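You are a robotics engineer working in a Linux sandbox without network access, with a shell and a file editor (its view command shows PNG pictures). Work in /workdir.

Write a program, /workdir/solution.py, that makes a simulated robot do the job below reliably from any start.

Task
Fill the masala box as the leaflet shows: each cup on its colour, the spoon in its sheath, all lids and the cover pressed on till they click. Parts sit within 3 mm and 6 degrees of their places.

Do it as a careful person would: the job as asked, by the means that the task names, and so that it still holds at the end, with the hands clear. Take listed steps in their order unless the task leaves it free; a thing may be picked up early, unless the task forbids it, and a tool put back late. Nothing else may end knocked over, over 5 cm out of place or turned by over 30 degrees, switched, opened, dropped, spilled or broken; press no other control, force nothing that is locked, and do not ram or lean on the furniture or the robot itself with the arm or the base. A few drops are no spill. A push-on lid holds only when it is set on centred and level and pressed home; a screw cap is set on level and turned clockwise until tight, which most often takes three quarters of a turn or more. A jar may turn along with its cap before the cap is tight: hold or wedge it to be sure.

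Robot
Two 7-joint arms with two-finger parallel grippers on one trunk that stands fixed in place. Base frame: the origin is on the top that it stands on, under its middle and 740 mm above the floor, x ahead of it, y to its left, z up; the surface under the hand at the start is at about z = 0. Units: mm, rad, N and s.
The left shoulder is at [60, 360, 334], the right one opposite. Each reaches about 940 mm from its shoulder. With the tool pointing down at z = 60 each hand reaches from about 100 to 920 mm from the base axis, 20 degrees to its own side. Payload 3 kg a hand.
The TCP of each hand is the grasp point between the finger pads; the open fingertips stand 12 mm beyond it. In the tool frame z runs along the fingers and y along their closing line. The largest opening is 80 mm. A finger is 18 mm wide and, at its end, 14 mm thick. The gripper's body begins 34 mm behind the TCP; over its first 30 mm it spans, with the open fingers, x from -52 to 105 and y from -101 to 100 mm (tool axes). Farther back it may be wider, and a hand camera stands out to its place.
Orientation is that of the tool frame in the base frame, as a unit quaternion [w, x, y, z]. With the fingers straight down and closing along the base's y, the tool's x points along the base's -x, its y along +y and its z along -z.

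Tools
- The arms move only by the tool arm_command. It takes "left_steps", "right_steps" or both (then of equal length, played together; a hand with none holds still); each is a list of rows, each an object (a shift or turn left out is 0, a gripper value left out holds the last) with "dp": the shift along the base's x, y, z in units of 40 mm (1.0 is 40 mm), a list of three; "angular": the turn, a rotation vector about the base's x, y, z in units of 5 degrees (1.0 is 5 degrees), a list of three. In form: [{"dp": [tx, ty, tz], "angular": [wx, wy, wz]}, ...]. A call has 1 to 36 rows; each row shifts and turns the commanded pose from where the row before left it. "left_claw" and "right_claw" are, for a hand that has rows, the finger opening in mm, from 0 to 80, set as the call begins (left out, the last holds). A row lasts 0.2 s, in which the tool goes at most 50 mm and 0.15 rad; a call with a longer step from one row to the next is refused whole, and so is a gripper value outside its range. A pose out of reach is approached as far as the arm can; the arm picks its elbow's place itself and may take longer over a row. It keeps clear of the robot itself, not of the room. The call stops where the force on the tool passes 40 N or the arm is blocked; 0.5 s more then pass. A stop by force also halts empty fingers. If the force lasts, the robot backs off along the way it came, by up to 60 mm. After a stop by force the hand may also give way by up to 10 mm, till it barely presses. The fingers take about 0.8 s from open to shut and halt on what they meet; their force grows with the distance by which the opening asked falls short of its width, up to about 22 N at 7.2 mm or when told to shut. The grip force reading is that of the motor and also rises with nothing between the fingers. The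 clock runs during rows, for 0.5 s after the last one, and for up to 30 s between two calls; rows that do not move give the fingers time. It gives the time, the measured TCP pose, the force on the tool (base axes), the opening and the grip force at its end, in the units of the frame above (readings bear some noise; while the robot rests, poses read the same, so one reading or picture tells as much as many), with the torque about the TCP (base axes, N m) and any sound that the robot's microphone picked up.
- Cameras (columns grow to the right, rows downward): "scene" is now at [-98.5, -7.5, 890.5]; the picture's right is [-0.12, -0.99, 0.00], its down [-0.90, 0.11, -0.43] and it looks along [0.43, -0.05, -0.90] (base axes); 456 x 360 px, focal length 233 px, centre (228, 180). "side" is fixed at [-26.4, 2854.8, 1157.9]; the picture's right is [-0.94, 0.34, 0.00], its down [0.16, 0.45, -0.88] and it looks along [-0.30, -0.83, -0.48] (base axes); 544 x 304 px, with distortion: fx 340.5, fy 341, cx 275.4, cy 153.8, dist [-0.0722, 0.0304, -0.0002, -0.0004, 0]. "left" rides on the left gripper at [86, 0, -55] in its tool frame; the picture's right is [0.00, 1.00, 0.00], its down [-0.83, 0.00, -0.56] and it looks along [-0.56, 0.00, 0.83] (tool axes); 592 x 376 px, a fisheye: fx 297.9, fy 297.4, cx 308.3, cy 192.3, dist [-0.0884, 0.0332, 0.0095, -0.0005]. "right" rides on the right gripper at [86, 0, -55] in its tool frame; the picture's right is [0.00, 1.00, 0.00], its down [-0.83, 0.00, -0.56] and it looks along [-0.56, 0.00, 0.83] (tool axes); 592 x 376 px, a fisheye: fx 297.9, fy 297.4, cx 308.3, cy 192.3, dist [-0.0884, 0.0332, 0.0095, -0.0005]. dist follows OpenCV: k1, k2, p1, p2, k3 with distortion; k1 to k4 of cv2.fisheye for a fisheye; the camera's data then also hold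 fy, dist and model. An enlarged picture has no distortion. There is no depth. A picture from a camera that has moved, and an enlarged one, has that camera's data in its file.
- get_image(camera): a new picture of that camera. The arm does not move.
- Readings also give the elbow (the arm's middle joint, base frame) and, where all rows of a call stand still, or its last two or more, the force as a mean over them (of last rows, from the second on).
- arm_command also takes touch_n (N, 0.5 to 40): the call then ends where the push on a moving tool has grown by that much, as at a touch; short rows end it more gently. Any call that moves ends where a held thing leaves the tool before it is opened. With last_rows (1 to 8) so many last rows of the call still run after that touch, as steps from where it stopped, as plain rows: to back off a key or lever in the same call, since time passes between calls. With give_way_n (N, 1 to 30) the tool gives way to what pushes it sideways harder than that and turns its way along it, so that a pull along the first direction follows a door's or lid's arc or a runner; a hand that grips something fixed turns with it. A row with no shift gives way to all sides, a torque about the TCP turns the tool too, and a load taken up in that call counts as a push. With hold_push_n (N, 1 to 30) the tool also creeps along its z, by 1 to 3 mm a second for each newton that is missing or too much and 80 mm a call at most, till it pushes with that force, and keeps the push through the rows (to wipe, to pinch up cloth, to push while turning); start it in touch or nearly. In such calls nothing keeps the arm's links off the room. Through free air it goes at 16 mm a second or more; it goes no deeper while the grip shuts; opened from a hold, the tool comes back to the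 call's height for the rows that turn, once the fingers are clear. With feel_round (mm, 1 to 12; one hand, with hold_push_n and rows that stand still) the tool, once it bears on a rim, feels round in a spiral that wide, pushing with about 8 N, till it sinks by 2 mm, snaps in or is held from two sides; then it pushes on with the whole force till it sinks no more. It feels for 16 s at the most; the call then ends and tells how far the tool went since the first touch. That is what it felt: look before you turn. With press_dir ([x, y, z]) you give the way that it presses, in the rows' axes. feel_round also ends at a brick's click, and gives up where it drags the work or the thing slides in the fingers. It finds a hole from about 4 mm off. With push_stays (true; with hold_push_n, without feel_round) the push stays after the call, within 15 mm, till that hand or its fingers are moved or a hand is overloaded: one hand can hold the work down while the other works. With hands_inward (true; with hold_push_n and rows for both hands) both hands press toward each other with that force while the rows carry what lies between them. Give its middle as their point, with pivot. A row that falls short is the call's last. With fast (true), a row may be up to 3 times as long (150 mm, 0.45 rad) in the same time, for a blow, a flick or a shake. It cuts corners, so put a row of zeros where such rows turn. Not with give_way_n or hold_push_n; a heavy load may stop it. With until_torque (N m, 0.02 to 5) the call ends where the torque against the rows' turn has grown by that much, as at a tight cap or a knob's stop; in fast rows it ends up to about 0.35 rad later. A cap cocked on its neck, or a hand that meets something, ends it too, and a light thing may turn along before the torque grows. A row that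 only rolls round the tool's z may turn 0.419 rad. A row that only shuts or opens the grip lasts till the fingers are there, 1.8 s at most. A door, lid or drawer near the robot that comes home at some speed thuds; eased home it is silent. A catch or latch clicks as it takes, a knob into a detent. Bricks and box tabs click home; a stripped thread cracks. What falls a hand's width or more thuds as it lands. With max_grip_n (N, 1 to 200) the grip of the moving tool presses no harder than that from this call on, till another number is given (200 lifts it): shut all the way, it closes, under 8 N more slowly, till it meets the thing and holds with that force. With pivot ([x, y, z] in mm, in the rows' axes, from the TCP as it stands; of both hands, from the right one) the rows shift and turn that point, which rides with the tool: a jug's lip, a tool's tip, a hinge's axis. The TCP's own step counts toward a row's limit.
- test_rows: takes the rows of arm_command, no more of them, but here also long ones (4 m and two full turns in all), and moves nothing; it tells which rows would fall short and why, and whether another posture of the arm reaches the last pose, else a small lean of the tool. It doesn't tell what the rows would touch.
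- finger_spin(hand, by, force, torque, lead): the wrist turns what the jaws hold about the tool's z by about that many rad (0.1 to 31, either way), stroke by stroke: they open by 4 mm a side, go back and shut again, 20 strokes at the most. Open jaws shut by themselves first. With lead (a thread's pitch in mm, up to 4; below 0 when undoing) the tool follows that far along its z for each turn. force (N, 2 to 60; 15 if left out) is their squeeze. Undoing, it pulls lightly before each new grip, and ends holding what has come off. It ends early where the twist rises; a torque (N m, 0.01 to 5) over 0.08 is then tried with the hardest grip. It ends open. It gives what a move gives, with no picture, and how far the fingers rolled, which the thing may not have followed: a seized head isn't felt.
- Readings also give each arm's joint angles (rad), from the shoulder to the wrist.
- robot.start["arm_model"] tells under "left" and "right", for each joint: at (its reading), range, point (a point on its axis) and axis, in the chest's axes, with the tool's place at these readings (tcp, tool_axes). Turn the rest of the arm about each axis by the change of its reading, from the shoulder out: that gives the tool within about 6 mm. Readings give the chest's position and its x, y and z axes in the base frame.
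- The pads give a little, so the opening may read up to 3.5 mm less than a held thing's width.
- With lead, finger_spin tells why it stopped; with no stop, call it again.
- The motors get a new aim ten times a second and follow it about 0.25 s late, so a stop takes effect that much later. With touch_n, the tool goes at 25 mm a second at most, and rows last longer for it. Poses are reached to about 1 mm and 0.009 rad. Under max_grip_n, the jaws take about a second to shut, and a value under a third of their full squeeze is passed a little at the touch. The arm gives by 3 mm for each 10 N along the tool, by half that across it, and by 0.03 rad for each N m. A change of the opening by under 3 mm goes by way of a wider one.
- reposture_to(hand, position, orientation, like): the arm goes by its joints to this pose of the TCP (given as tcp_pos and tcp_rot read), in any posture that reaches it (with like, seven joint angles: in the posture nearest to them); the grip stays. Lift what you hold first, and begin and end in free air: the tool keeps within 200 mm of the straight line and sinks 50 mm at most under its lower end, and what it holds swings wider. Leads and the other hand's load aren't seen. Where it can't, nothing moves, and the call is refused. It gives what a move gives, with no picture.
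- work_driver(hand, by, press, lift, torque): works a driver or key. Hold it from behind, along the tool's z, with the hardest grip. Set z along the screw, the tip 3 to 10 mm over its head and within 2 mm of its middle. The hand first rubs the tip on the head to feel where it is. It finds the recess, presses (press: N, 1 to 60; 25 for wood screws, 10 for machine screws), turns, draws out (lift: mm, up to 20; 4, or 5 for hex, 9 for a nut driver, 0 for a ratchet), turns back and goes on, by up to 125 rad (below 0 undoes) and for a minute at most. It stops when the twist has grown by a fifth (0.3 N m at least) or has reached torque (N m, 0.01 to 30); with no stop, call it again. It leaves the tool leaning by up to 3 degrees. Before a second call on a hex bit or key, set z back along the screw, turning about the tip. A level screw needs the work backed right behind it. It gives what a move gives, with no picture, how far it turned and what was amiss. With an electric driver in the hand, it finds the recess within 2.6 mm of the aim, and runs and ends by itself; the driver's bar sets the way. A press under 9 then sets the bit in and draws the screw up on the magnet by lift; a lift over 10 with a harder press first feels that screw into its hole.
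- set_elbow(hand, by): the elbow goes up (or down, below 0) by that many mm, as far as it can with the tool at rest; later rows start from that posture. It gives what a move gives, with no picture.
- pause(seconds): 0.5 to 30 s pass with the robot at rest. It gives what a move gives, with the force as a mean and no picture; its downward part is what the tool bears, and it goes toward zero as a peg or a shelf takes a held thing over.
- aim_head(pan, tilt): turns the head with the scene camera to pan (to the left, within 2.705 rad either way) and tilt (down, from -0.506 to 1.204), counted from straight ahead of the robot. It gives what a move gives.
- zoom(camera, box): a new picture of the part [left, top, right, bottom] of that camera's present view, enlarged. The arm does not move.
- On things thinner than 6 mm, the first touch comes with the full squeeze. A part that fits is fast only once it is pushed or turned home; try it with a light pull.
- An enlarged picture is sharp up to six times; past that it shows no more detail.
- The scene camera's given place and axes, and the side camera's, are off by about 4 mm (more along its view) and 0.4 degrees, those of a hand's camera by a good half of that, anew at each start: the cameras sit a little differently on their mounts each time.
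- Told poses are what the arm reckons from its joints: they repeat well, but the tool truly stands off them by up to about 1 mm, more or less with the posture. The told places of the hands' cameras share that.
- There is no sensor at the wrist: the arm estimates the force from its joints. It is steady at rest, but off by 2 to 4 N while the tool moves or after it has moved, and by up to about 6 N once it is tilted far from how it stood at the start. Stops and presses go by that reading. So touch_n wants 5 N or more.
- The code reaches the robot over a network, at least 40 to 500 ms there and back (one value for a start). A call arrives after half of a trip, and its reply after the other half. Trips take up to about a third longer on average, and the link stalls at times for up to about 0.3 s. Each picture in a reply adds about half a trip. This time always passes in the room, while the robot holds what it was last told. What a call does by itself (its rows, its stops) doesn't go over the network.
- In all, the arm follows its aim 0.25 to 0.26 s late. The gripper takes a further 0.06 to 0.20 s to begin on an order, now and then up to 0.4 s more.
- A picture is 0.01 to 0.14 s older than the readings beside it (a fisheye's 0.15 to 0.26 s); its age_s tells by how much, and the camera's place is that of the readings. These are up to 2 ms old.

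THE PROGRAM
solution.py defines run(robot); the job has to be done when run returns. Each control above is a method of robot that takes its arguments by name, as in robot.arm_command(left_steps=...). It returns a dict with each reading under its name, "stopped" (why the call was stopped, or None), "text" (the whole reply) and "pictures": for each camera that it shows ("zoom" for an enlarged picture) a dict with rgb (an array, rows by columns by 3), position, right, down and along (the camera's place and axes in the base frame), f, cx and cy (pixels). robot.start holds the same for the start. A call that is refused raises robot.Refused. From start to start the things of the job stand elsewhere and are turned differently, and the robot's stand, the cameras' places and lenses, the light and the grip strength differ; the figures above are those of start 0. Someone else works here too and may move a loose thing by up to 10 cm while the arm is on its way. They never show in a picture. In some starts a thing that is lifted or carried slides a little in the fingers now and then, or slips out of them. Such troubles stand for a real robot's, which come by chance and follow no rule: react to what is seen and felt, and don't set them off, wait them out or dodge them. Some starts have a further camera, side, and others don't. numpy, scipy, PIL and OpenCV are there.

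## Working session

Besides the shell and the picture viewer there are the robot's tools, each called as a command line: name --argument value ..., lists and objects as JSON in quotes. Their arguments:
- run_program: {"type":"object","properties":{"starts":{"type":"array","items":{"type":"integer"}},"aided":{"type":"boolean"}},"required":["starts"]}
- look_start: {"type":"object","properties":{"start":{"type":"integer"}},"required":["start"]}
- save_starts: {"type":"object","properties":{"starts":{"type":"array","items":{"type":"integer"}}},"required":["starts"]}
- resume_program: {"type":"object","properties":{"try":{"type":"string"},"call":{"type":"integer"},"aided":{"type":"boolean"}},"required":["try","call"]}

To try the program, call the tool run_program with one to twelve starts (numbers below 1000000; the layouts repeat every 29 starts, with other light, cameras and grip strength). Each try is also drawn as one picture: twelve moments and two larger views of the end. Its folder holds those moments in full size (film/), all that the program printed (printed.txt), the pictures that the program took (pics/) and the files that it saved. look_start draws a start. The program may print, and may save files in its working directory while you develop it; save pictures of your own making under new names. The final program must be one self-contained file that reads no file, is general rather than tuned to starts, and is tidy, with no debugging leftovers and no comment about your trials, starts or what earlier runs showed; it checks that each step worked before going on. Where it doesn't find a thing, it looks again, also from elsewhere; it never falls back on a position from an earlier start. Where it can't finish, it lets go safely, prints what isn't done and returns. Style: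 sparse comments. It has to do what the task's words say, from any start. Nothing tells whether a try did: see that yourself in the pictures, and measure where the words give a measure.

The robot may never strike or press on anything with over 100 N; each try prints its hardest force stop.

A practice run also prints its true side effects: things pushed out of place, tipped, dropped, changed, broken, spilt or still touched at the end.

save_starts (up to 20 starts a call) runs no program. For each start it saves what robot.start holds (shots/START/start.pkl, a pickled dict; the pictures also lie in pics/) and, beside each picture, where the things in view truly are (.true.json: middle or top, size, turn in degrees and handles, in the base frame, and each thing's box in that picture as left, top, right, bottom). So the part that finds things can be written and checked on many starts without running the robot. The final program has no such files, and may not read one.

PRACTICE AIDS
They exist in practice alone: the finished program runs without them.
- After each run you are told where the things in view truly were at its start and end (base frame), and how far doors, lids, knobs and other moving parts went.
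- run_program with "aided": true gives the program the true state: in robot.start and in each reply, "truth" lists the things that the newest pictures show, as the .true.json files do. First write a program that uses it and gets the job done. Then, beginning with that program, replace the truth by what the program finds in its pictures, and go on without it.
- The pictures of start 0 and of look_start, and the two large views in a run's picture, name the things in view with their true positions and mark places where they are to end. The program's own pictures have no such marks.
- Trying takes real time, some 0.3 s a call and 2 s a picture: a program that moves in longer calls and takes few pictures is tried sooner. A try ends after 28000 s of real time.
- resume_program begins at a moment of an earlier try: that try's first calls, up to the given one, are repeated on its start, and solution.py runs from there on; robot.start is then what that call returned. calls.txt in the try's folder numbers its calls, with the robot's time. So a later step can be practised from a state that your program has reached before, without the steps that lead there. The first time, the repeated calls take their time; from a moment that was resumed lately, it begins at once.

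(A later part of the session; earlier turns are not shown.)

```bash
cd /workdir; cat dev/src/40_rig* dev/src/50_eyes* dev/src/55_grips*
```

```text
# ---------------------------------------------------------------- moving

REST = np.array([330.0, 520.0, 520.0])


@dataclass
class Approach:
    """The tool's way from free air, through a gate, to where it works."""
    axes: np.ndarray
    start: np.ndarray
    gate: np.ndarray
    end: np.ndarray
    cost: float = 0.0


def pose_only(axes, tcp, cost=0.0):
    return Approach(axes, tcp, tcp, tcp, cost)


class Rig:
    """Moves the arms without touching the room."""

    def __init__(self, robot, room):
        self.robot, self.room, self.state = robot, room, robot.start
        self.arms = [Arm(name, robot.start["arm_model"][name], robot.start["chest position"])
                     for name in ("left", "right")]
        self.failed, self.still = [], False
        for arm, side in zip(self.arms, (1, -1)):
            tcp, axes = REST[None] * [1, side, 1], tool_down([0.0])
            options = arm.inverse(tcp, axes, arm.plain_roll(tcp, axes))[:, 0]
            arm.rest = min(options[arm.slack(options) > 0.1], key=lambda q: abs(q[2]) + abs(q[4]))

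    def read(self, arm, what):
        return np.array(self.state[f"{arm.name}_{what}"])

    def pose(self, arm):
        return self.read(arm, "tcp_pos"), Rotation.from_quat(np.roll(self.read(arm, "tcp_rot"), -1)).as_matrix()

    def joints(self, arm):
        return self.read(arm, "joint angles")

    def other(self, arm):
        return self.arms[arm is self.arms[0]]

    def hand_gap(self, tcp, axes, opening, load=None, skip=()):
        """The distance of a hand and its load to the room, and their points."""
        body = place(HAND_BODY if load is None else np.vstack([HAND_BODY, load.hull()]), tcp, axes)
        fingers = place(finger_points(opening), tcp, axes)
        gaps = self.room.gap(body, skip), self.room.above_floor(body), self.room.gap(fingers, skip, True)
        return np.concatenate(gaps, -1).min(-1), np.concatenate([body, fingers], -2)

    def gaps(self, arm, q, other_q, opening, load=None, skip=()):
        """For rows of joint angles: the distances to the room and to the robot itself."""
        tcp, axes, balls = arm.forward(q)
        room, hand = self.hand_gap(tcp, axes, opening, load, skip)
        room = np.minimum(room, (self.room.gap(balls[:, 4:], skip) - LINK_RADII[4:]).min(1))
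        points = np.concatenate([balls[:, 4:], hand], 1)
        radii = np.concatenate([LINK_RADII[4:], np.zeros(hand.shape[1])])
        far = len(LINK_RADII) - 4 - WRIST_BALLS
        own = np.minimum(self.column_gap(points[:, far:], arm.shoulder, 68) - radii[far:],
                         self.ball_gap(points[:, far:], balls[:, :3], LINK_RADII[:3]) - radii[far:]).min(1)
        other = self.other(arm)
        other_tcp, other_axes, other_balls = other.forward(other_q)
        other_hand = place(np.array([(0, -70, -55), (0, 70, -55), (0, 0, -25), (80, 0, -55)]), other_tcp, other_axes)
        rest = np.min([
            self.ball_gap(points, np.concatenate([other_balls, other_hand], 1), np.r_[LINK_RADII, [55] * 4]) - 20,
            self.column_gap(points, other.shoulder, 75), self.column_gap(points, np.array([-10, 0, 950]), 65)], 0)
        return room, np.minimum(own, (rest - radii).min(1))

    @staticmethod
    def column_gap(points, top, radius):
        return np.hypot(apart(points, top), np.maximum(points[..., 2] - top[2], 0)) - radius

    @staticmethod
    def ball_gap(points, middles, radii):
        return np.min([np.linalg.norm(points - middles[:, None, k], axis=-1) - r for k, r in enumerate(radii)], 0)

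    def postures(self, arm, approaches, opening, skip=(), nearness=0.4, enough=4):
        """The feasible approaches as (cost, approach, joint angles at its start), best first."""
        if approaches:
            ends = (np.array([getattr(a, k) for a in approaches]) for k in ("end", "axes"))
            approaches = [a for a, gap in zip(approaches, self.hand_gap(*ends, opening, None, skip)[0]) if gap > 2]
        if not approaches:
            return []
        spread = np.radians(np.arange(-180, 180, 10))
        which = np.repeat(np.arange(len(approaches)), len(spread))
        axes, start, gate, end, cost = (np.array([getattr(a, k) for a in approaches], float)[which]
                                        for k in ("axes", "start", "gate", "end", "cost"))
        for way in self.failed:
            cost += 3 * ((np.linalg.norm(end - way.end, axis=1) < 20) & (np.abs(axes - way.axes).max((1, 2)) < 0.5))
        roll = arm.plain_roll(end, axes) + np.tile(spread, len(approaches))
        q = np.array([arm.inverse(tcp, axes, roll) for tcp in (start, gate, end)])
        slack, sweep = arm.slack(q).min(0), np.ptp(q, axis=0)
        branch, i = np.nonzero((slack > 0.07) & (sweep[..., 3:].max(-1) < 0.8))
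        q, slack, sweep = q[:, branch, i], slack[branch, i], sweep[branch, i]
        cost = (cost[i] + 5 * np.maximum(0.3 - slack, 0) + 0.6 * np.abs(q[2, :, 2]) + 0.4 * np.abs(q[2, :, 4])
                + 0.5 * sweep.max(1, initial=0) + nearness * np.abs(q[0] - self.joints(arm)).max(1, initial=0))
        for refused in arm.refused:
            cost += 3 * (np.abs(q[0] - refused).max(1, initial=0) < 0.4)
        found, other_q = {}, self.other(arm).rest
        for batch in np.array_split(np.argsort(cost), max(1, len(cost) // 60)):
            if not len(batch) or (len(found) >= enough and cost[batch[0]] > min(f[0] for f in found.values())):
                break
            room, own = np.minimum(self.gaps(arm, q[0, batch], other_q, opening, arm.load, skip),
                                   self.gaps(arm, q[2, batch], other_q, opening, None, skip))
            total = cost[batch] + 0.15 * np.maximum(20 - room, 0) + 0.15 * np.maximum(42 - own, 0)
            for k in np.nonzero((room > 2) & (own > 27))[0]:
                n = which[i[batch[k]]]
                if total[k] < found.get(n, [np.inf])[0]:
                    found[n] = (total[k], approaches[n], q[0, batch[k]])
        return sorted(found.values(), key=lambda f: f[0])

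    def handiest(self, approaches):
        return min(self.arms, key=lambda arm: min((f[0] for f in self.postures(arm, approaches, arm.opening)), default=np.inf))

    def route(self, arm, goal):
        """Joint angles to pass through on a clear way to the goal, by a lazily checked road map."""
        start = self.joints(arm)
        gaps = partial(self.gaps, arm, other_q=self.joints(self.other(arm)), opening=arm.opening, load=arm.load)
        upright = arm.load.axes if arm.load else DOWN
        tcp, axes, _ = arm.forward([start, goal])
        room, own = gaps([start, goal])
        least_room, least_own = min(15, room.min() - 1), min(38, own.min() - 2)
        lowest = min(tcp[:, 2].min() - 15, 130)
        lean = 1.2 if arm.load is None else 0.3 if arm.load.kind == "cup" else 0.7
        lean = max(lean, between(axes @ upright[:, 2], UP).max() + 0.05)

        def fine(q):
            p, r, _ = arm.forward(q)
            a, b = gaps(q)
            return (a > least_room) & (b > least_own) & (p[:, 2] > lowest) & (between(r @ upright[:, 2], UP) < lean)

        def clear(a, b):
            return fine(np.linspace(a, b, int(np.abs(a - b).max() / 0.04) + 3)[1:-1]).all()

        if clear(start, goal):
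            return [goal]
        n = 6000
        share = RANDOM.uniform(-0.1, 1.1, (n, 1))
        via = tcp[0] + share * (tcp[1] - tcp[0]) + RANDOM.normal(size=(n, 3)) * [70, 70, 50] + [15, 0, 25]
        level = rot(2, RANDOM.uniform(-np.pi, np.pi, n)) @ upright.T
        nodes = arm.inverse(via, level, RANDOM.uniform(-np.pi, np.pi, n)).reshape(-1, 7)
        nodes = nodes[arm.slack(nodes) > 0.1]
        detour = np.linalg.norm(nodes - start, axis=1) + np.linalg.norm(nodes - goal, axis=1)
        nodes = nodes[np.argsort(detour * RANDOM.uniform(1, 1.5, len(nodes)))[:700]]
        nodes = np.vstack([start, goal, nodes[fine(nodes)][:350]])
        length = np.linalg.norm(nodes[:, None] - nodes, axis=-1)
        cost, passed = length + 0.25 * length ** 2 + 0.5, set()
        for _ in range(400):
            _, before = dijkstra(cost, indices=0, return_predecessors=True)
            if before[1] < 0:
                break
            way = [1]
            while way[0]:
                way.insert(0, before[way[0]])
            for a, b in zip(way, way[1:]):
                if (a, b) not in passed and not clear(nodes[a], nodes[b]):
                    cost[a, b] = cost[b, a] = 0
                    break
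                passed.add((a, b))
            else:
                k, short = 0, []
                while way[k] != 1:
                    k = next(j for j in range(len(way) - 1, k, -1) if j == k + 1 or clear(nodes[way[k]], nodes[way[j]]))
                    short.append(nodes[way[k]])
                return short
        raise NoWay(f"no clear way for the {arm.name} arm")

    def call(self, arm, control, **arguments):
        """Runs one of the robot's controls and makes sure that the hand still has its load."""
        try:
            self.state = getattr(self.robot, control)(**arguments)
        except self.robot.Refused as why:
            raise NoWay(f"{control} was refused: {why}")
        self.still = control == "pause"
        arm.opening = max(float(self.read(arm, "width")), 0.0)
        if arm.load and (arm.opening < 4 or "left the" in (self.state["stopped"] or "")):
            kind, arm.load = arm.load.kind, None
            raise Lost(f"the {kind} slipped out of the {arm.name} hand")
        return self.state

    def repose(self, arm, goal, halvings=2):
        """Goes by the joints; in halves where the tool would swing wide or the robot finds no way."""
        start = self.joints(arm)
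        tcp, axes, _ = arm.forward(np.linspace(start, goal, 17))
        wide = (np.linalg.norm(tcp - np.linspace(tcp[0], tcp[-1], 17), axis=1).max() > 170
                or tcp[:, 2].min() < tcp[[0, -1], 2].min() - 40)
        if not wide:
            try:
                self.call(arm, "reposture_to", hand=arm.name, position=tcp[-1].tolist(), like=goal.tolist(),
                          orientation=np.roll(Rotation.from_matrix(axes[-1]).as_quat(), 1).tolist())
                if self.state["stopped"]:
                    raise Trouble(self.state["stopped"])
                return
            except NoWay:
                if not halvings:
                    raise
        for q in ((start + goal) / 2, goal):
            self.repose(arm, q, halvings - (not wide))

    def travel(self, arm, goal):
        if np.abs(goal - self.joints(arm)).max() > 0.02:
            for q in self.route(arm, goal):
                self.repose(arm, q)

    def park(self, arm):
        if np.abs(arm.rest - self.joints(arm)).max() > 0.15:
            self.travel(arm, arm.rest)

    def rows(self, arm, legs, axes):
        """Rows from the tool's pose through (place, row length) pairs; the first leg also turns it."""
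        here, now = self.pose(arm)
        spin, rows = Rotation.from_matrix(axes @ now.T).as_rotvec(), []
        for there, step in legs:
            n = int(max(1, np.ceil(np.linalg.norm(there - here) / step), np.ceil(np.linalg.norm(spin) / 0.1)))
            rows += [{"dp": ((there - here) / n / 40).tolist(), "angular": (np.degrees(spin) / n / 5).tolist()}] * n
            here, spin = there, np.zeros(3)
        return {f"{arm.name}_steps": rows}

    def reaches(self, arm, way):
        rows = self.rows(arm, [(way.gate, 25), (way.end, 25)], way.axes)
        return "every row is in reach" in self.robot.test_rows(**rows)["text"]

    def go(self, arm, approaches, skip=()):
        """Goes to the start of the best approach that the arm can follow."""
        self.park(self.other(arm))
        why = f"the {arm.name} arm cannot get there"
        for _ in range(6):
            found = self.postures(arm, approaches, arm.opening, skip)
            if not found:
                break
            _, way, q = found[0]
            approaches = [other for other in approaches if other is not way]
            try:
                self.travel(arm, q)
                if way.end is way.start or self.reaches(arm, way):
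                    return way
            except NoWay as trouble:
                why = trouble
            arm.refused.append(q)
        raise NoWay(why)

    def slide(self, arm, legs, axes=None, **options):
        """Straight moves; tells whether something stopped them."""
        self.call(arm, "arm_command", **self.rows(arm, legs, self.pose(arm)[1] if axes is None else axes), **options)
        return bool(self.state["stopped"]) or "hand out of reach" in self.state["text"]

    def calm(self, arm):
        if not self.still:
            self.call(arm, "pause", seconds=0.5)

    def stay(self, arm, rows=1, **options):
        self.call(arm, "arm_command", **{f"{arm.name}_steps": [{}] * rows}, **options)

    def grip(self, arm, opening, force=200):
        self.stay(arm, **{f"{arm.name}_claw": float(opening)}, max_grip_n=force)
        return arm.opening
# ---------------------------------------------------------------- looking

CAMERA = np.array([86.0, 0.0, -55.0])


def outlooks(point, distance=350):
    """Poses in which the hand camera looks down on a point."""
    sight = rot(1, np.radians(-24)) @ UP
    axes = [(tool_down(yaw, np.radians(pitch)), cost) for pitch, cost in ((24, 0), (12, 0.5)) for yaw in YAWS]
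    return [pose_only(a, point - a @ (distance * sight + CAMERA), cost) for a, cost in axes]


def slant_outlooks(thing, distance=210):
    """Poses in which the hand camera sees a thing aslant."""
    poses = []
    for pitch, cost in ((0, 0), (15, 0), (30, 0.6)):
        for aside in (-0.6, -0.3, 0, 0.3, 0.6):
            sight = unit(np.array([-0.4, aside, 1]))
            for axes in tool_down(YAWS, np.radians(pitch)):
                slant = between(-axes @ sight, thing.axis)
                if 0.55 < slant < 0.85:
                    poses.append(pose_only(axes, thing.at(25) - axes @ (distance * sight + CAMERA), cost))
    return poses


class Eyes:
    """Takes pictures with the hand cameras."""

    def __init__(self, rig):
        self.rig, self.lenses, self.balance = rig, {}, {}
        for arm in rig.arms:
            picture, (tcp, axes) = rig.state["pictures"][arm.name], rig.pose(arm)
            origin, camera = self.told(picture)
            self.lenses[arm] = Lens(picture, (origin - tcp) @ axes, axes.T @ camera)
            self.balance[arm] = np.ones(3, np.float32)

    @staticmethod
    def told(picture):
        return np.array(picture["position"]), np.array([picture["right"], picture["down"], picture["along"]]).T

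    def view(self, arm, picture):
        tcp, axes = self.rig.pose(arm)
        origin, camera = self.told(picture)
        if arm.mount is not None:
            origin, camera = origin + axes @ arm.mount[:3], turn(axes @ arm.mount[3:]) @ camera
        view = View(picture, origin, camera).without(place(body, tcp, axes) for body in hand_bodies(arm.opening))
        if view.fisheye is not None:
            shanks = [(11, s * (arm.opening / 2 + y), -z) for s in (1, -1) for y in range(13, 21) for z in range(16, 25)]
            grey = np.median(view.colour(place(np.array(shanks), tcp, axes)), 0)
            self.balance[arm] = grey.mean() / grey
        view.rgb *= self.balance[arm]
        return view

    def past_load(self, arm, view):
        if arm.load is None or arm.load.kind == "cover":
            return view
        return view.without([arm.load.carried(*self.rig.pose(arm)).hull()])

    def wide(self, arm):
        self.rig.calm(arm)
        return self.past_load(arm, self.view(arm, self.rig.robot.get_image(camera=arm.name)["pictures"][arm.name]))

    def close(self, arm, points):
        """An enlarged picture that takes in these points."""
        self.rig.calm(arm)
        lens, (tcp, axes) = self.lenses[arm], self.rig.pose(arm)
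        uv = lens.project((points - tcp) @ axes)
        half = np.clip(np.ptp(uv, axis=0).max() / 2 + 22, 60, lens.size.min() / 2)
        middle = np.clip((uv.min(0) + uv.max(0)) / 2, half, lens.size - half)
        box = np.clip(np.r_[middle - half, middle + half], 0, np.tile(lens.size, 2))
        return self.view(arm, self.rig.robot.zoom(camera=arm.name, box=box.tolist())["pictures"]["zoom"])
# ---------------------------------------------------------------- holding and placing

# Opening before the grip, width when held, and squeeze.
GRIPS = {"lid": (30, 13, 200), "capped": (30, 13, 200), "cup": (70, 52, 200), "cover": (46, 26, 200),
         "spoon": (28, 15.7, 12)}
PITCH_COSTS = {0: 0, 15: 0.1, 30: 0.8, -15: 0.8, 40: 1.6, -27: 2, 50: 2.5, -38: 3, 60: 3.2, -48: 4, 70: 4}


def holds(kind, leans=(0,)):
    """The ways to hold a kind of thing, plainest first: the thing in the tool's axes, with a cost."""
    thing = Thing(kind, np.zeros(3))
    if kind == "spoon":
        return [(thing.seen_from(np.array([-5, 0, 53]), tool_down(yaw, np.radians(pitch))), cost)
                for yaw, pitch, cost in ((0, -10, 0), (np.pi, 10, 3))]
    tips = {"lid": 12.5, "capped": 12.5 + LID_ON_CUP, "cup": 10, "cover": 16}[kind]
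    return [(thing.seen_from(UP * (tips + 12 * np.cos(pitch) + 9 * abs(np.sin(pitch)) + 20 * abs(lean)),
                             rot(0, lean) @ tool_down(0, pitch)), cost)
            for pitch, cost in zip(np.radians(list(PITCH_COSTS)), PITCH_COSTS.values()) for lean in leans]


def pitch_of(hold):
    return np.degrees(np.arctan2(hold.axis[0], -hold.axis[2]))


def squared(load):
    """A load as the closing pads leave it: midway between them and square to their faces."""
    height = SIZE[load.kind][1] - 5
    axes = swing(load.axis, load.axis * [1, 0, 1]) @ load.axes
    return replace(load, axes=axes, pos=load.at(height) * [1, 0, 1] - height * axes[:, 2])


@dataclass
class Berth:
    """Where a thing's foot is or is to be, fixed to the thing that is looked at for it."""
    on: Thing
    offset: tuple = (0, 0, 0)
    lift: float = 25
    back: tuple = (0, 0, -70)
    pitches: tuple = (-90, 90)

    @property
    def foot(self):
        return self.on.pos + self.on.axes @ self.offset

    @property
    def skip(self):
        return () if self.on.kind == "box" else (self.on,)

    def outskirts(self):
        """What a picture of the berth has to take in."""
        if self.on.kind in ("box", "spot"):
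            return self.foot + np.vstack([ring(60, z, 8) for z in (0, 30)])
        return self.on.hull()

    def way(self, hold, axes):
        """The approach that turns the tool least from these axes."""
        # What is held too steeply for the hand to clear the table is set down on its edge.
        lean = 0
        if self.on.kind == "spot":
            lean = np.radians(pitch_of(hold) - np.clip(pitch_of(hold), -36, 65 if hold.kind == "capped" else 50))
        if hold.kind == "spoon":
            axes = self.on.axes @ hold.axes.T
        else:
            axes = swing(axes @ rot(1, lean) @ hold.axis, self.on.axis) @ axes
        end = self.foot + SIZE[hold.kind][0] * abs(np.sin(lean)) * UP - axes @ hold.pos
        gate = end + self.lift * self.on.axis
        return Approach(axes, gate + axes @ self.back, gate, end)

    def ways(self, hold):
        yaws = [0.0] if hold.kind == "spoon" else np.radians(np.arange(0, 360, 10))
        return [self.way(hold, self.on.axes @ rot(2, yaw) @ hold.axes.T) for yaw in yaws]

    def suits(self, hold):
        return self.pitches[0] < pitch_of(hold) < self.pitches[1]
```

```bash
cd /workdir; cat dev/src/60_job*
```

```text
# ---------------------------------------------------------------- keeping track of the things

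SURVEY = {"left": ((500, 350), (250, 350), (250, 100), (500, 100)),
          "right": ((500, -150), (250, -150), (250, -400), (250, -620), (500, -620), (500, -400))}
SURVEY_SHIFTS = ((0, 0), (90, 120), (-70, -90))
SMALL = ("cup", "lid", "capped")


class Lookout:
    """Finds and measures the things."""

    def __init__(self, robot):
        self.room = Room()
        self.rig = Rig(robot, self.room)
        self.eyes = Eyes(self.rig)
        self.seated, self.capped = [], []
        self.stowed = self.surveyed = False

    def one(self, kind):
        things = self.room.all(kind)
        if not things:
            raise Missing(f"no {kind} is to be seen")
        return things[0]

    def cup(self, spice):
        for thing in self.room.things:
            if thing.spice == spice:
                return thing
        raise Missing(f"the {spice} cup is not to be seen")

    def sightings(self, arm, view, kinds, known=()):
        """(camera's place, thing) pairs from a wide view; small things not yet well known get an enlarged picture."""
        finders = {"box": partial(boxes, seated=self.seated), "cover": covers, "holder": holders}
        seen = [(view.origin, thing) for kind in kinds if kind in finders for thing in finders[kind](view)]
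        small = [kind for kind in kinds if kind in SMALL]
        for thing in small_things(view, small) if small else ():
            near = [t.score for _, t in known if t.kind in SMALL and apart(t.at(20), thing.at(20)) < 25]
            if max(near, default=0) < 0.7 and len(near) < 3:
                close = self.eyes.past_load(arm, self.eyes.close(arm, thing.hull()))
                thing = identify(close, thing, small)
                if thing.score > 0.48:
                    seen.append((close.origin, replace(thing, tint=filling(view, thing))))
        return seen

    def survey(self):
        """Looks over the whole table, and again from other places while something is missing."""
        left = [spice for spice in SEATS if spice not in self.seated]
        unlidded = [spice for spice in left if spice not in self.capped]
        wanted = {"box": 1, "cover": 1, "holder": int(not self.stowed), "cup": len(unlidded), "lid": len(unlidded),
                  "capped": len(left) - len(unlidded)}
        floor, seen = False, []
        for shift in SURVEY_SHIFTS:
            for arm in self.rig.arms:
                for aim in SURVEY[arm.name]:
                    try:
                        self.rig.go(arm, outlooks(np.r_[np.add(aim, shift), 0]))
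                    except NoWay:
                        continue
                    view = self.eyes.wide(arm)
                    floor = floor | floor_seen(view)
                    seen += self.sightings(arm, view, [kind for kind in wanted if wanted[kind]], seen)
            self.take_stock(seen, unlidded)
            map_room(floor, self.room)
            if all(len(self.room.all(kind)) >= count for kind, count in wanted.items()):
                break
        self.surveyed = True

    def take_stock(self, seen, unlidded):
        def best(kinds, spacing):
            return best_of([pair for pair in seen if pair[1].kind in kinds], spacing)

        box, cover = best(["box"], 150)[:1], best(["cover"], 150)[:1]
        small = [t for t in best(SMALL, 40) if all(apart(t.pos, b.pos) > 110 for b in box)]
        cups = name_cups([t for t in small if t.kind == "cup"], unlidded)
        lids = [t for t in small if t.kind == "lid"][:len(unlidded)]
        capped = [replace(t, spice=spice) for t, spice in zip((t for t in small if t.kind == "capped"),
                                                              (s for s in self.capped if s not in self.seated))]
        things = box + cover + cups + lids + capped
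        holder = [h for h in best(["holder"], 30) if all(apart(h.pos, t.pos) > SIZE[t.kind][0] for t in things)][:1]
        self.room.things = things + (holder or self.room.all("holder"))
        if not self.stowed:
            self.room.things += [replace(h, kind="spoon") for h in self.room.all("holder")]

    def calibrate(self, arm):
        """Learns how the hand's camera is mounted by turning it over the box."""
        box, shots = self.one("box"), []
        self.rig.go(arm, [pose_only(tool_down(yaw), box.at(170)) for yaw in YAWS])
        tcp, axes = self.rig.pose(arm)
        roll = self.rig.joints(arm)[6]
        for goal in np.clip(roll, arm.low[6] + 1.5, arm.high[6] - 1.5) + np.array([1.2, 0, -1.2]):
            turned = axes @ rot(2, (goal - roll) * arm.sign[6])
            self.rig.slide(arm, [(tcp, 25)], turned)
            shots.append((self.eyes.close(arm, box.hull()), self.rig.pose(arm)[1]))
        mount, found = mount_error(shots, fit_box(shots[1][0], box, (), [10, 10, 6, 0, 0, 0.1]))
        if found.score < 0.45:
            raise Lost("the box is not where it was seen")
        arm.mount, box.pos, box.axes = mount, found.pos, found.axes

    def measure(self, view, berth):
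        """The thing that a berth is fixed to, if it is near where it is thought to be."""
        thing = berth.on
        if thing.kind == "spot":
            points = thing.pos + np.vstack([ring(r, 0, 24) for r in (10, 22, 34)])
            points = points[view.shows(points)]
            return thing if np.sum(~np.any(floor_kinds(view.colour(points)), 0)) < 30 else None
        if thing.kind == "box":
            return measure_box(view, thing, self.seated, berth.offset)
        if thing.kind in ("holder", "spoon"):
            return measure_holder(view, thing)
        if thing.kind == "cup":
            found = fit(view, thing, [5, 5, 0.4 + 3 * thing.tilt, 0, 0, 0])
            return found if found.score > 0.45 and apart(found.pos, thing.pos) < 5 else None
        found = settle(view, thing, 10)
        return found if found.score > 0.52 else None

    def measure_load(self, arm, view):
        tcp, axes = self.rig.pose(arm)
        load = arm.load.carried(tcp, axes)
        leeway = np.array([3, 2, 1.5, 0.05, 0.1, 0.05] if load.kind == "spoon" else [4, 1.5, 4, 0.04, 0.2, 0.04])
        found = fit(view, load, leeway, None, axes, 24)
        if found.score < 0.55:
            found = max(found, fit(view, load, 2.5 * leeway, None, axes, 80), key=lambda t: t.score)
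        if found.score < 0.3:
            raise Trouble(f"the {load.kind} does not sit well in the hand")
        arm.load = found.seen_from(tcp, axes)

    def sight(self, arm, berth):
        """Measures a berth, and the load with it, in one picture."""
        held = [arm.load.carried(*self.rig.pose(arm)).hull()] if arm.load else []
        view = self.eyes.close(arm, np.vstack([berth.outskirts(), *held]))
        if arm.load:
            self.measure_load(arm, view)
        found = self.measure(self.eyes.past_load(arm, view), berth)
        if found:
            berth.on.pos, berth.on.axes = found.pos, found.axes
        return bool(found)

    def search(self, arm, thing):
        """Looks round for a thing that is no longer where it was."""
        self.rig.go(arm, outlooks(thing.pos * [1, 1, 0], 300))
        kinds = ["holder"] if thing.kind == "spoon" else ["cup", "lid"] if thing.kind in ("cup", "lid") else [thing.kind]
        known = [(None, replace(t, score=1)) for t in self.room.things if t is not thing and t.kind in SMALL]
        found = [t for _, t in self.sightings(arm, self.eyes.wide(arm), kinds, known)
                 if t.kind == thing.kind.replace("spoon", "holder") and apart(t.pos, thing.pos) < 150
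                 and (t.kind != "cup" or tint_gap(t.tint, thing.spice) < 0.4)]
        if not found:
            raise Lost(f"the {thing.kind} is not where it was seen")
        best = max(found, key=lambda t: t.score)
        for moved in [thing] + (self.room.all("holder") if thing.kind == "spoon" else []):
            moved.pos, moved.axes = best.pos, best.axes

    def inspect(self, arm, cup):
        """Measures a cup aslant, as its tilt does not show from straight above."""
        for _ in range(4):
            outlook = self.rig.go(arm, slant_outlooks(cup))
            view = self.eyes.past_load(arm, self.eyes.close(arm, cup.hull()))
            found = max((settle(view, cup, leeway) for leeway in (5, 10)), key=lambda t: t.score)
            if found.score < 0.5 or tint_gap(filling(view, found), cup.spice) > 0.45:
                self.rig.failed.append(outlook)
                self.search(arm, cup)
                continue
            cup.pos, cup.axes, cup.score = found.pos, found.axes, found.score
            if between(view.origin - cup.pos, cup.axis) > 0.4:
                return
        raise Lost(f"the {cup.spice} cup cannot be made out")

    def sits(self, arm, thing, berth):
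        """Looks whether what was let go sits in its place."""
        view = self.eyes.close(arm, np.vstack([thing.hull(), berth.on.hull()]))
        box = fit_box(view.without([thing.hull()]), berth.on, self.seated, [8, 8, 0.5, 0, 0, 0.15])
        if box.score > 0.3:
            berth.on.pos, berth.on.axes = box.pos, box.axes
        shape = raised(LID_TOP, LID_ON_CUP * UP) if thing.kind == "capped" else SHAPES["bowl"]
        found = fit(view, replace(thing, pos=berth.foot), [5, 5, 0.3, 0.12, 0.12, 0.1], shape)
        thing.score = found.score
        return found.score > 0.35 and apart(found.at(40), berth.foot) < 4.5 and found.tilt < 0.1

    def free_spots(self, radius):
        """Flat, free places between the arms, the roomiest first."""
        points = self.room.floor
        level = np.round(points[..., 2] / BOARD_TOP) * BOARD_TOP
        size = int(2 * radius / FLOOR_STEP) + 1
        flat = cv2.erode((np.abs(points[..., 2] - level) < 2).astype(np.uint8), np.ones((size, size))) > 0
        points = np.dstack([points[..., :2], level])[flat]
        room = self.room.gap(points + 10 * UP) - radius
        worth = np.minimum(room, 70) - 0.25 * np.linalg.norm((points[:, :2] - [330, 0]) * [1, 0.6], axis=1)
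        worth[(room < 15) | (apart(points, np.array([-10, 0, 0])) < 200) | (points[:, 1] > 420)] = -np.inf
        while np.isfinite(worth.max(initial=-np.inf)):
            spot = points[np.argmax(worth)]
            worth[apart(points, spot) < 50] = -np.inf
            yield Thing("spot", spot)


# ---------------------------------------------------------------- handling the things

TOUCH = 8.0


class Handler(Lookout):
    """Picks things up, sets them down and presses them on."""

    taken_from = None

    def pick_berth(self, thing):
        if thing.kind == "cover":
            return Berth(thing, back=(0, 0, -105))
        if any(apart(box.pos, thing.pos) < 100 for box in self.room.all("box")):
            return Berth(thing, lift=82, back=(-28, 0, -25))
        return Berth(thing)

    def effort(self, arm, hold, berth):
        found = berth.suits(hold) and self.rig.postures(arm, berth.ways(hold), GRIPS[hold.kind][0], berth.skip, 0, 1)
        return found[0][0] if found else np.inf

    def choose(self, things, onward, leans=(0,)):
        """The easiest arm, hold and thing; onward(arm, hold) tells the effort of what follows."""
        best = (np.inf, None, None, None)
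        for hold, cost in holds(things[0].kind, leans):
            for arm in self.rig.arms:
                rest = cost + onward(arm, hold) if cost < best[0] else np.inf
                for thing in things:
                    if rest < best[0]:
                        total = rest + self.effort(arm, hold, self.pick_berth(thing))
                        best = min(best, (total, arm, hold, thing), key=lambda option: option[0])
        return best[1:]

    def hover(self, arm, berth, hold=None):
        """Goes over a berth and looks; gives the way in."""
        for _ in range(5):
            planned = self.rig.go(arm, berth.ways(hold or arm.load), berth.skip)
            if not self.sight(arm, berth):
                if berth.on.kind == "spot":
                    raise NoWay("a place that was free is taken")
                (self.inspect if berth.on.kind == "cup" else self.search)(arm, berth.on)
                continue
            way = berth.way(hold or arm.load, planned.axes)
            if np.linalg.norm(way.end - planned.end) < 15 and np.abs(way.axes - planned.axes).max() < 0.25:
                if self.rig.hand_gap(way.end, way.axes, arm.opening, None, berth.skip)[0] > 0 and self.rig.reaches(arm, way):
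                    return way
                self.rig.failed.append(way)
        raise Trouble(f"no way in to the {berth.on.kind} was found")

    def lower(self, arm, way, beyond):
        """Goes through the gate and on until it touches; tells how far short of the end that is."""
        axis = unit(way.gate - way.end)
        if self.rig.slide(arm, [(way.gate, 15)], way.axes):
            self.rig.failed.append(way)
            raise Trouble(f"the {arm.name} hand was stopped on its way in")
        self.rig.slide(arm, [(way.gate, 5), (way.end + 10 * axis, 5), (way.end - beyond * axis, 2)], way.axes, touch_n=TOUCH)
        return (self.rig.pose(arm)[0] - way.end) @ axis

    def rise(self, arm, way):
        self.rig.slide(arm, [(self.rig.pose(arm)[0] + way.gate - way.end, 10), (way.start, 20)])

    def pick(self, arm, hold, thing):
        opening, width, force = GRIPS[thing.kind]
        if abs(arm.opening - opening) > 2:
            self.rig.grip(arm, opening)
        for _ in range(3):
            way = self.hover(arm, self.pick_berth(thing), hold)
            if self.lower(arm, way, 0) > 2.5:
                self.rig.failed.append(way)
            elif abs(self.rig.grip(arm, 0, force) - width) < 2.5:
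                self.room.things.remove(thing)
                self.taken_from = replace(thing, kind="spot")
                arm.load = squared(thing.seen_from(*self.rig.pose(arm)))
                return self.rise(arm, way)
            else:
                self.rig.grip(arm, opening)
            self.rise(arm, way)
        raise Trouble(f"the {thing.kind} was missed")

    def release(self, arm, way):
        thing, arm.load = arm.load.carried(*self.rig.pose(arm)), None
        self.rig.grip(arm, GRIPS[thing.kind][1] + 10)
        self.rise(arm, way)
        return thing

    def put_down(self, arm):
        kind = arm.load.kind
        if kind == "spoon":
            holder = self.one("holder")
            berths = (Berth(replace(holder, axes=rot(2, yaw)), lift=32) for yaw in YAWS[np.argsort(np.abs(YAWS))])
        elif kind == "cover":
            berths = [Berth(self.taken_from)]
        else:
            berths = (Berth(spot, lift=40, back=(-20, 0, -55)) for spot in self.free_spots(SIZE[kind][0] + 3))
        for berth in islice((berth for berth in berths if self.effort(arm, arm.load, berth) < 8), 6):
            try:
                way = self.hover(arm, berth)
            except NoWay:
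                continue
            if self.lower(arm, way, BOARD_TOP + 2) < BOARD_TOP + 3:
                return self.room.things.append(self.release(arm, way))
            self.rise(arm, way)
        raise NoWay(f"there is no place to put the {kind} down")

    def fetch(self, things, onward):
        """Picks up one of the things in a hold that suits what follows, by way of a free spot if need be."""
        kind = things[0].kind
        for _ in range(3):
            arm, hold, thing = self.choose(things, onward)
            if arm:
                self.pick(arm, hold, thing)
                return arm
            self.shift(things)
            things = self.room.all(kind)[-1:]
        raise NoWay(f"the {kind} cannot be taken to its place")

    def shift(self, things):
        """Moves one of the things to a place that is easier to reach."""
        for leans in ((0,), (0.17, -0.17)) if things[0].kind in SMALL else ():
            arm, hold, thing = self.choose(things, lambda arm, hold: 0, leans)
            if arm:
                self.pick(arm, hold, thing)
                return self.put_down(arm)
        raise NoWay(f"the {things[0].kind} is out of reach")

    def heard_click(self):
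        return any(line.startswith("heard") and ("snap" in line or "click" in line)
                   for line in self.rig.state["text"].split("\n"))

    def press_on(self, arm, berth, force):
        """Sets the held lid or cover on and presses till it clicks."""
        for _ in range(3):
            way = self.hover(arm, berth)
            short = self.lower(arm, way, 4)
            if not self.heard_click() and self.rig.state["stopped"] and short < 5:
                self.rig.stay(arm, 8, hold_push_n=force, press_dir=(-berth.on.axis).tolist())
            if self.heard_click():
                return way
            self.rise(arm, way)
            if berth.on.kind == "cup":
                self.inspect(arm, berth.on)
        raise Trouble(f"the {arm.load.kind} did not click")

    def set_in(self, arm, berth):
        """Lowers the load into its seat or sheath and lets go."""
        for _ in range(4):
            way = self.hover(arm, berth)
            short = self.lower(arm, way, 1.5)
            if 2.5 < short < (8 if arm.load.kind == "capped" else 21):
                self.rig.stay(arm, 3, hold_push_n=6, feel_round=3, press_dir=[0, 0, -1])
                short = self.rig.pose(arm)[0][2] - way.end[2]
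            if short < 2.5:
                return self.release(arm, way)
            self.rise(arm, way)
        raise Trouble(f"the {arm.load.kind} did not go into its place")

    def leave(self, arm, thing, berth):
        """Makes sure that what was let go is in its place."""
        if not self.sits(arm, thing, berth):
            self.rig.go(arm, outlooks(berth.foot, 250))
            if not self.sits(arm, thing, berth):
                raise Lost(f"the {thing.kind} does not sit in its place")

    def clear_hands(self):
        for arm in self.rig.arms:
            tcp, axes = self.rig.pose(arm)
            if arm.load is None and arm.opening < 20:
                self.rig.grip(arm, 26)
            if tcp[2] < 140:
                self.rig.slide(arm, [(tcp + 25 * UP, 10), (np.r_[tcp[:2], 150], 20)])
            if arm.load:
                self.put_down(arm)

    def let_go(self):
        """Sets whatever is still held down right where it is."""
        for arm in self.rig.arms:
            if arm.load:
                tcp, axes = self.rig.pose(arm)
                end = tcp - arm.load.carried(tcp, axes).pos[2] * UP
                way = Approach(axes, tcp, end + 90 * UP, end)
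                self.lower(arm, way, 2)
                self.release(arm, way)


# ---------------------------------------------------------------- the job

class Job(Handler):
    def prepare(self):
        for arm in self.rig.arms:
            if arm.mount is None:
                self.calibrate(arm)

    def stow_spoon(self):
        berth = Berth(self.one("box"), SHEATH, 32)
        arm = self.fetch([self.one("spoon")], partial(self.effort, berth=berth))
        self.leave(arm, self.set_in(arm, berth), berth)
        self.stowed = True

    def fill(self, spice):
        seat = Berth(self.one("box"), SEATS[spice], 82, (-28, 0, -25), (-20, 35))
        arm = None if spice in self.capped else self.cap(spice, seat)
        arm = arm or self.fetch([self.cup(spice)], partial(self.effort, berth=seat))
        self.leave(arm, self.set_in(arm, seat), seat)
        self.seated.append(spice)

    def cap(self, spice, seat):
        """Presses a lid on the cup; gives the arm if it can go on to the seat with the same hold."""
        def berth():
            return Berth(self.cup(spice), LID_ON_CUP * UP, back=(-8, 0, -70), pitches=(-5, 55))

        def onward(arm, hold):
            effort = self.effort(arm, hold, berth())
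            as_cup = replace(hold, kind="capped", pos=hold.at(-LID_ON_CUP))
            return effort + (effort < np.inf and min(self.effort(arm, as_cup, seat), 4))

        self.one("lid")
        self.inspect(self.rig.handiest(slant_outlooks(self.cup(spice))), self.cup(spice))
        if all(self.effort(arm, hold, berth()) == np.inf for hold, _ in holds("lid") for arm in self.rig.arms):
            self.shift([self.cup(spice)])
        arm = self.fetch(self.room.all("lid"), onward)
        way = self.press_on(arm, berth(), 12)
        self.capped.append(spice)
        self.room.things.remove(self.cup(spice))
        arm.load = replace(arm.load, kind="capped", pos=arm.load.at(-LID_ON_CUP), spice=spice)
        self.rise(arm, way)
        if self.effort(arm, arm.load, seat) < 6:
            return arm
        self.put_down(arm)

    def close(self):
        berth = Berth(self.one("box"), COVER_ON_BOX * UP, 30, (0, 0, -60), (-5, 20))
        arm = self.fetch([self.one("cover")], partial(self.effort, berth=berth))
        self.release(arm, self.press_on(arm, berth, 18))

    def attempt(self, name, step):
        """Runs a step, again and again after clearing the hands and looking anew."""
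        missing = 0
        for tries in range(7):
            try:
                if tries:
                    self.clear_hands()
                if not self.surveyed:
                    self.survey()
                step()
                return True
            except Trouble as trouble:
                print(f"{name}: {trouble}")
                self.surveyed &= not isinstance(trouble, Lost) and tries == 0
                missing += isinstance(trouble, Missing)
                if missing > 1:
                    break
        return False

    def finish(self):
        for move in (self.clear_hands, self.let_go, *(partial(self.rig.park, arm) for arm in self.rig.arms)):
            try:
                move()
            except Trouble as trouble:
                print(f"while clearing the hands: {trouble}")


def run(robot):
    job = Job(robot)
    steps = [("cameras checked", job.prepare), ("spoon in its sheath", job.stow_spoon),
             *((f"{spice} cup capped and seated", partial(job.fill, spice)) for spice in SEATS),
             ("cover pressed on", job.close)]
    while steps and job.attempt(*steps[0]):
        steps.pop(0)
    job.finish()
    print("Not done: " + "; ".join(name for name, _ in steps) if steps else "The masala box is filled and closed.")
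```

```bash
cd /workdir; cat dev/debug.py dev/rep.sh dev/sub.py dev/ctx.sh dev/shots.py dev/data.py dev/t20.py dev/t28.py
```

```text
# ================= dev only
import pickle as _pk, time as _tm, traceback as _tb
np.set_printoptions(precision=1, suppress=True, linewidth=200)
_LOG = dict(truth={}, n=0, shots=[], t0=_tm.time(), depth=0)
_NAMES = {'box': 'masala box', 'lid': 'cup lid', 'spoon': 'spice spoon', 'cover': 'window cover'}
def _true(t):
    T = _LOG.get('last') or []
    name = _NAMES.get(t.kind, f'{t.spice} cup')
    h = 18.5 if t.kind == 'capped' else SIZE[t.kind][1] / 2
    c = [u for u in T if u['name'] == name]
    if not c: return ''
    u = min(c, key=lambda u: np.linalg.norm(t.at(h) - u['centre']))
    return f" err {t.at(h) - u['centre']} tilt {u['tilt']}" + (f" yaw {u['yaw'] + 90}" if t.kind in ('box', 'spoon') else '')
def _d(x):
    if isinstance(x, Thing): return f"<{x.kind}{' ' + x.spice if x.spice else ''} {x.pos} t{np.degrees(x.tilt):.1f}" + (f" y{np.degrees(np.arctan2(x.axes[1, 0], x.axes[0, 0])):.1f}" if x.kind in ('box', 'spoon') else '') + f" s{x.score:.2f}>"
    if isinstance(x, Arm): return x.name
    if isinstance(x, Berth): return 'B' + _d(x.on)
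    if isinstance(x, Approach): return f"way {x.end} lean {np.degrees(between(x.axes[:, 2], -UP)):.0f} yaw {np.degrees(np.arctan2(-x.axes[1, 0], -x.axes[0, 0])):.0f}"
    if isinstance(x, (tuple, list)): return '(' + ', '.join(map(_d, x[:4])) + ')'
    if isinstance(x, (float, np.floating)): return f'{x:.1f}'
    if isinstance(x, (str, int, bool, np.bool_)) or x is None: return str(x)
    return '.'
_print = print
def _say(*a):
    with open('log.txt', 'a') as fh: _print(f"[{_LOG['n']:3d} {_LOG.get('t', 0):3.0f}]" + '  ' * _LOG['depth'], *a, file=fh)
def print(*a):
    _say('PRINT', *a)
    if str(a[0]).startswith(('Not done', 'The masala', 'wall', 'Trace')): _print(*a)
class _Spy:
    def __init__(s, r): s.r, s.start, s.Refused = r, r.start, r.Refused
    def __getattr__(s, k):
        def f(**a):
            out = getattr(s.r, k)(**a)
            _LOG['n'] += 1; _LOG['t'] = out.get('time', _LOG.get('t'))
            if a.get('feel_round') or a.get('hold_push_n'): _say('!', {q: v for q, v in a.items() if 'steps' not in q}, [l[:200] for l in out['text'].split('\n') if not l.startswith(('left', 'right', 'chest', 'head', 'time', 'truth'))], [out[h[:-5] + 'tcp_pos'] for h in a if 'steps' in h])
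            if out.get('truth') and out.get('pictures'): _LOG['last'] = out['truth']
            odd = [l for l in out['text'].split('\n') if l.startswith('heard') or 'reach' in l and 'every row is in' not in l]
            if out.get('stopped') or odd: _say('!', k, (out.get('stopped') or '').replace('the force on the tool changed by as much as was asked', 'TOUCH')[:(46 if 'changed by as' in (out.get('stopped') or '') else 250)], [o[:160] for o in odd])
            return out
        return f
def _wrap(cls, name, pre=False, post=True):
    f = getattr(cls, name)
    def g(self, *a, **k):
        if pre: _say(name, _d(a))
        _LOG['depth'] += pre
        try: out = f(self, *a, **k)
        finally: _LOG['depth'] -= pre
        if post: _say(name, '->', _d(out), post(self, out, *a) if callable(post) else '')
        return out
    setattr(cls, name, g)
for _n in ('pick', 'put_down', 'search', 'press_on', 'set_in', 'fill', 'clear_hands', 'shift'): _wrap(Job, _n, True, False)
_wrap(Job, 'survey', True, lambda s, o: ''.join('\n        ' + _d(t) for t in s.room.things) + f' {s.room.right_wall} {s.room.back_wall} {np.array(s.room.leaflet)}')
_wrap(Job, 'calibrate', False, lambda s, o, arm: f'{arm.name} {arm.mount[:3]} {np.degrees(arm.mount[3:]) * 10}')
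_wrap(Job, 'measure', False, lambda s, o, v, b: _true(o) if o else '')
_wrap(Job, 'measure_load', False, lambda s, o, arm, v: f'{arm.load.pos} ax {np.degrees(arm.load.axis[:2])} s{arm.load.score:.2f}' + _true(arm.load.carried(*s.rig.pose(arm))))
_wrap(Job, 'lower', False, lambda s, o, arm, way, *b: f"{_d(way)} off {s.rig.pose(arm)[0] - way.end} F {s.rig.read(arm, 'wrist_force')}")
_wrap(Job, 'choose', False, lambda s, o, *a: f'pitch {np.degrees(np.arctan2(o[1].axis[0], -o[1].axis[2])):.0f}' if o[0] else '')
_wrap(Rig, 'grip', False)
_wrap(Job, 'sits', False, lambda s, o, arm, t, b: f'{_d(t)} box' + _true(b.on))
_wrap(Job, 'inspect', False, lambda s, o, arm, t: f'{arm.name} {_d(t)}' + _true(t))
_call = Rig.call
def _call2(self, arm, control, **k):
    try: return _call(self, arm, control, **k)
    except NoWay as e:
        _say('REFUSED', arm.name, e, self.joints(arm).round(2).tolist(), np.round(k.get('like', 0), 2).tolist(), self.pose(arm)[0], np.array(k.get('position', 0))); raise
    except Lost as e:
        _say('SLIP', arm.name, control, self.pose(arm)[0]); raise
Rig.call = _call2
_reaches = Rig.reaches
def _reaches2(self, arm, way):
    ok = _reaches(self, arm, way)
    if not ok: _say('UNREACHED', arm.name, _d(way), self.joints(arm).round(2).tolist())
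    return ok
Rig.reaches = _reaches2
def _keep(f):
    def g(self, arm, picture):
        v = f(self, arm, picture)
        if _KEEP:
            pic = dict(picture, rgb=cv2.imencode('.png', picture['rgb'])[1])
            with open('shots.pkl', 'ab') as fh:
                _pk.dump(dict(n=_LOG['n'], arm=arm.name, pic=pic, pose=self.rig.pose(arm), opening=arm.opening, mount=arm.mount, balance=self.balance[arm], load=arm.load and vars(arm.load), truth=_LOG.get('last'),
                              things=[vars(t).copy() for t in self.rig.room.things], seated=list(_LOG['job'].seated)), fh)
        return v
    return g
_KEEP = True
Eyes.view = _keep(Eyes.view)
_init = Job.__init__
def _init2(self, robot): _init(self, robot); _LOG['job'] = self
Job.__init__ = _init2
_run = run
def run(robot):
    try: _run(_Spy(robot))
    except Exception: print(_tb.format_exc())
    print('wall %.0f cpu %.0f calls %d rss %d' % (_tm.time() - _LOG['t0'], _tm.process_time(), _LOG['n'], __import__('resource').getrusage(0).ru_maxrss / 1024))
#!/bin/bash
cd /workdir; grep -E "PRINT|SLIP|REFUSED|UNREACHED|sits -> False|DROP" runs/$1*/log.txt | grep -v "wall \|is filled" | sed -e 's/runs.[0-9]*_//' -e 's/.log.txt//' -e 's/  */ /g' -e 's/reposture_to was refused: it found no way there; nothing moved/noway/' | cut -c1-${W:-150}
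def sub(p,*pairs):
    p='/workdir/dev/src/'+p if '/' not in p else '/workdir/'+p; s=open(p).read()
    for a,b in zip(pairs[::2],pairs[1::2]):
        assert s.count(a)==1,(p,a,s.count(a)); s=s.replace(a,b)
    open(p,'w').write(s)
#!/bin/bash
# ctx.sh pattern before runs...
p=$1; b=$2; shift; shift
for r in "$@"; do echo "== $r"; grep -v "^        <" runs/$r/log.txt | grep -m${M:-1} -B$b -A${A:-0} -E "$p" | cut -c1-${W:-190} | sed -e 's/  */ /g' -e 's/<lid \[[^>]*t1[0-9][0-9][^>]*>, //'; done
exec(open('/workdir/dev/data.py').read())
def shots(run):
    run=sorted(_g.glob(f'/workdir/runs/{run}*'),key=len)[0] if not run.startswith('/') else run
    out={}
    with open(run+'/shots.pkl','rb') as f:
        while True:
            try: d=pickle.load(f)
            except EOFError: break
            out[d['n']]=d
    return out
def sview(d):
    p=dict(d['pic'],rgb=cv2.imdecode(d['pic']['rgb'],1)); tcp,axes=d['pose']; o,c=Eyes.told(p)
    if d['mount'] is not None: o,c=o+axes@d['mount'][:3],turn(axes@d['mount'][3:])@c
    v=View(p,o,c).without(place(b,tcp,axes) for b in hand_bodies(d['opening'])); v.rgb*=d['balance']; return v
def sjob(d):
    job=Job(Fake(0)); job.room.things=[Thing(**t) for t in d['things']]; job.seated=d['seated']; job.rig.pose=lambda arm:d['pose']
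    arm=[a for a in job.rig.arms if a.name==d['arm']][0]; arm.load=d['load'] and Thing(**d['load']); arm.opening=d['opening']; arm.mount=d['mount']
    return job,arm
def bgr(v): return np.ascontiguousarray(v.rgb[...,::-1].clip(0,255).astype('u1'))
exec(open('/workdir/dev/core.py').read())
RUNS=sorted(_g.glob('/workdir/runs/01[12]_start*'))
def dset(r): return pickle.load(open(r+'/data.pkl','rb'))
def mkview(d):
    p=d['pic']; v=View(p,np.array(p['position']),np.array([p['right'],p['down'],p['along']]).T).without([place(b,*d['pose']) for b in hand_bodies(d['opening'])])
    if v.fisheye is not None:
        c=np.median(v.colour(place(np.array([(11,s*(d['opening']/2+y),z) for s in (1,-1) for y in np.linspace(13,20,5) for z in np.linspace(-16,-24,5)],float),*d['pose'])),0); v.rgb*=c.mean()/c
    return v
def full_truth(D):
    seen={}
    for T in [d['truth'] for d in D]+[all_truth(D[0]['layout'])]:
        for t in T or []:
            if not any(u['name']==t['name'] and np.linalg.norm(np.subtract(u['centre'],t['centre']))<8 for u in seen.values()): seen[len(seen)]=t
    return list(seen.values())
sys.path.insert(0,'/workdir/dev')
from mont import mont
def draw(v,t,shape=None,k=1,im=None,col=(0,255,0)):
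    if im is None: im=cv2.resize(v.rgb[...,::-1].clip(0,255).astype('u1'),None,fx=k,fy=k,interpolation=cv2.INTER_CUBIC)
    P,n,seen=outline(v,SHAPES[t.kind] if shape is None else shape,t.pos,t.axes); uv=v.project(P); ok=v.sample(v.clear,uv)>.5
    for p,s,o in zip(uv,seen,ok):
        if s>.3: cv2.circle(im,tuple((((p+.5)*k-.5)*8).round().astype(int).tolist()),8,col if o else (0,0,255),-1,cv2.LINE_AA,3)
    return im
def crop(im,c,h):
    c=np.round(c).astype(int); return np.pad(im,((h,h),(h,h),(0,0)))[max(c[1],0):max(c[1],0)+2*h,max(c[0],0):max(c[0],0)+2*h]
exec(open('/workdir/dev/core.py').read())
R=pickle.load(open('/workdir/dev/rooms.pkl','rb'))
pitch=lambda h:round(np.degrees(np.arctan2(h.axis[0],-h.axis[2])))
for s,r in R.items():
    job=Job(Fake(s)); vars(job.room).update(r); job.room.things=[Thing(**t) for t in r['things']]; job.room.things.append(replace(job.one('holder'),kind='spoon')); t0=time.time(); out=[]
    box=job.one('box'); b=Berth(box,SHEATH,32); a,h,t=job.choose([job.one('spoon')],partial(job.effort,berth=b)); out.append(('spoon',a and a.name[0],a and pitch(h)))
    job.room.things.remove(job.one('spoon'))
    for sp in SEATS:
        seat=Berth(box,SEATS[sp],82,(-28,0,-25),(-20,35)); cb=Berth(job.cup(sp),LID_ON_CUP*UP,back=(-8,0,-70),pitches=(-5,55))
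        def onward(arm,hold):
            e=job.effort(arm,hold,cb); return e+(e<np.inf and min(job.effort(arm,replace(hold,kind='capped',pos=hold.at(-30)),seat),4))
        a,h,t=job.choose(job.room.all('lid'),onward); tag=''
        if not a:
            can=any(job.effort(arm,hold,cb)<np.inf for hold,_ in holds('lid') for arm in job.rig.arms)
            a,h,t=job.choose(job.room.all('lid'),lambda a,h:0); tag='SHIFT lid' if can else 'SHIFT CUP'
            if not a: out.append((sp,'NOLID')); continue
        elif job.effort(a,replace(h,kind='capped',pos=h.at(-30)),seat)>6: tag='regrip'
        out.append((sp[:3],a.name[0],pitch(h),tag)); job.room.things.remove(t); job.room.things.remove(job.cup(sp))
    b=Berth(box,COVER_ON_BOX*UP,30,(0,0,-60),(-5,20)); a,h,t=job.choose([job.one('cover')],partial(job.effort,berth=b)); out.append(('cover',a and a.name[0],a and pitch(h)))
    print(s,' | '.join(' '.join(map(str,o)).strip() for o in out),[t.pos for t,_ in zip(job.free_spots(33),range(2))],'%.0fs'%(time.time()-t0),flush=True)
exec(open('/workdir/dev/shots.py').read())
for run,pos in (('014_start2',(205,-291)),('014_start27',(147,-254))):
    S=shots(run); d=S[max(S)]; job,_=sjob(d); rig=job.rig; room=truth_room(int(run.split('start')[1])); room.things=job.room.things; vars(job.room).update(vars(room))
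    job.room.floor=np.zeros((2,2,3))
    for a in rig.arms: a.load=None
    lid=min(job.room.all('lid'),key=lambda t:apart(t.pos,np.r_[pos,0])); print(run,lid.pos,np.degrees(lid.tilt),lid.axis,job.one('box').pos)
    b=job.pick_berth(lid)
    for arm in rig.arms:
      for lean in (0,10,-10,20,-20):
        out=[]
        for p in range(-50,75,5):
            pitch=np.radians(p); hold=Thing('lid',np.zeros(3)).seen_from(UP*(12.5+12*np.cos(pitch)+9*abs(np.sin(pitch))),tool_down(0,pitch))
            ways=[]
            for yaw in np.radians(np.arange(-180,180,10)):
                axes=lid.axes@rot(2,yaw)@rot(0,np.radians(lean))@hold.axes.T; end=lid.at(25)-axes@hold.at(25); gate=end+25*lid.axis
                ways.append(Approach(axes,gate+axes@[0,0,-70],gate,end))
            f=rig.postures(arm,ways,30,b.skip,0,36)
            if f: out.append((p,len(f),round(f[0][0],1)))
        print(' ',arm.name,lean,out)
```

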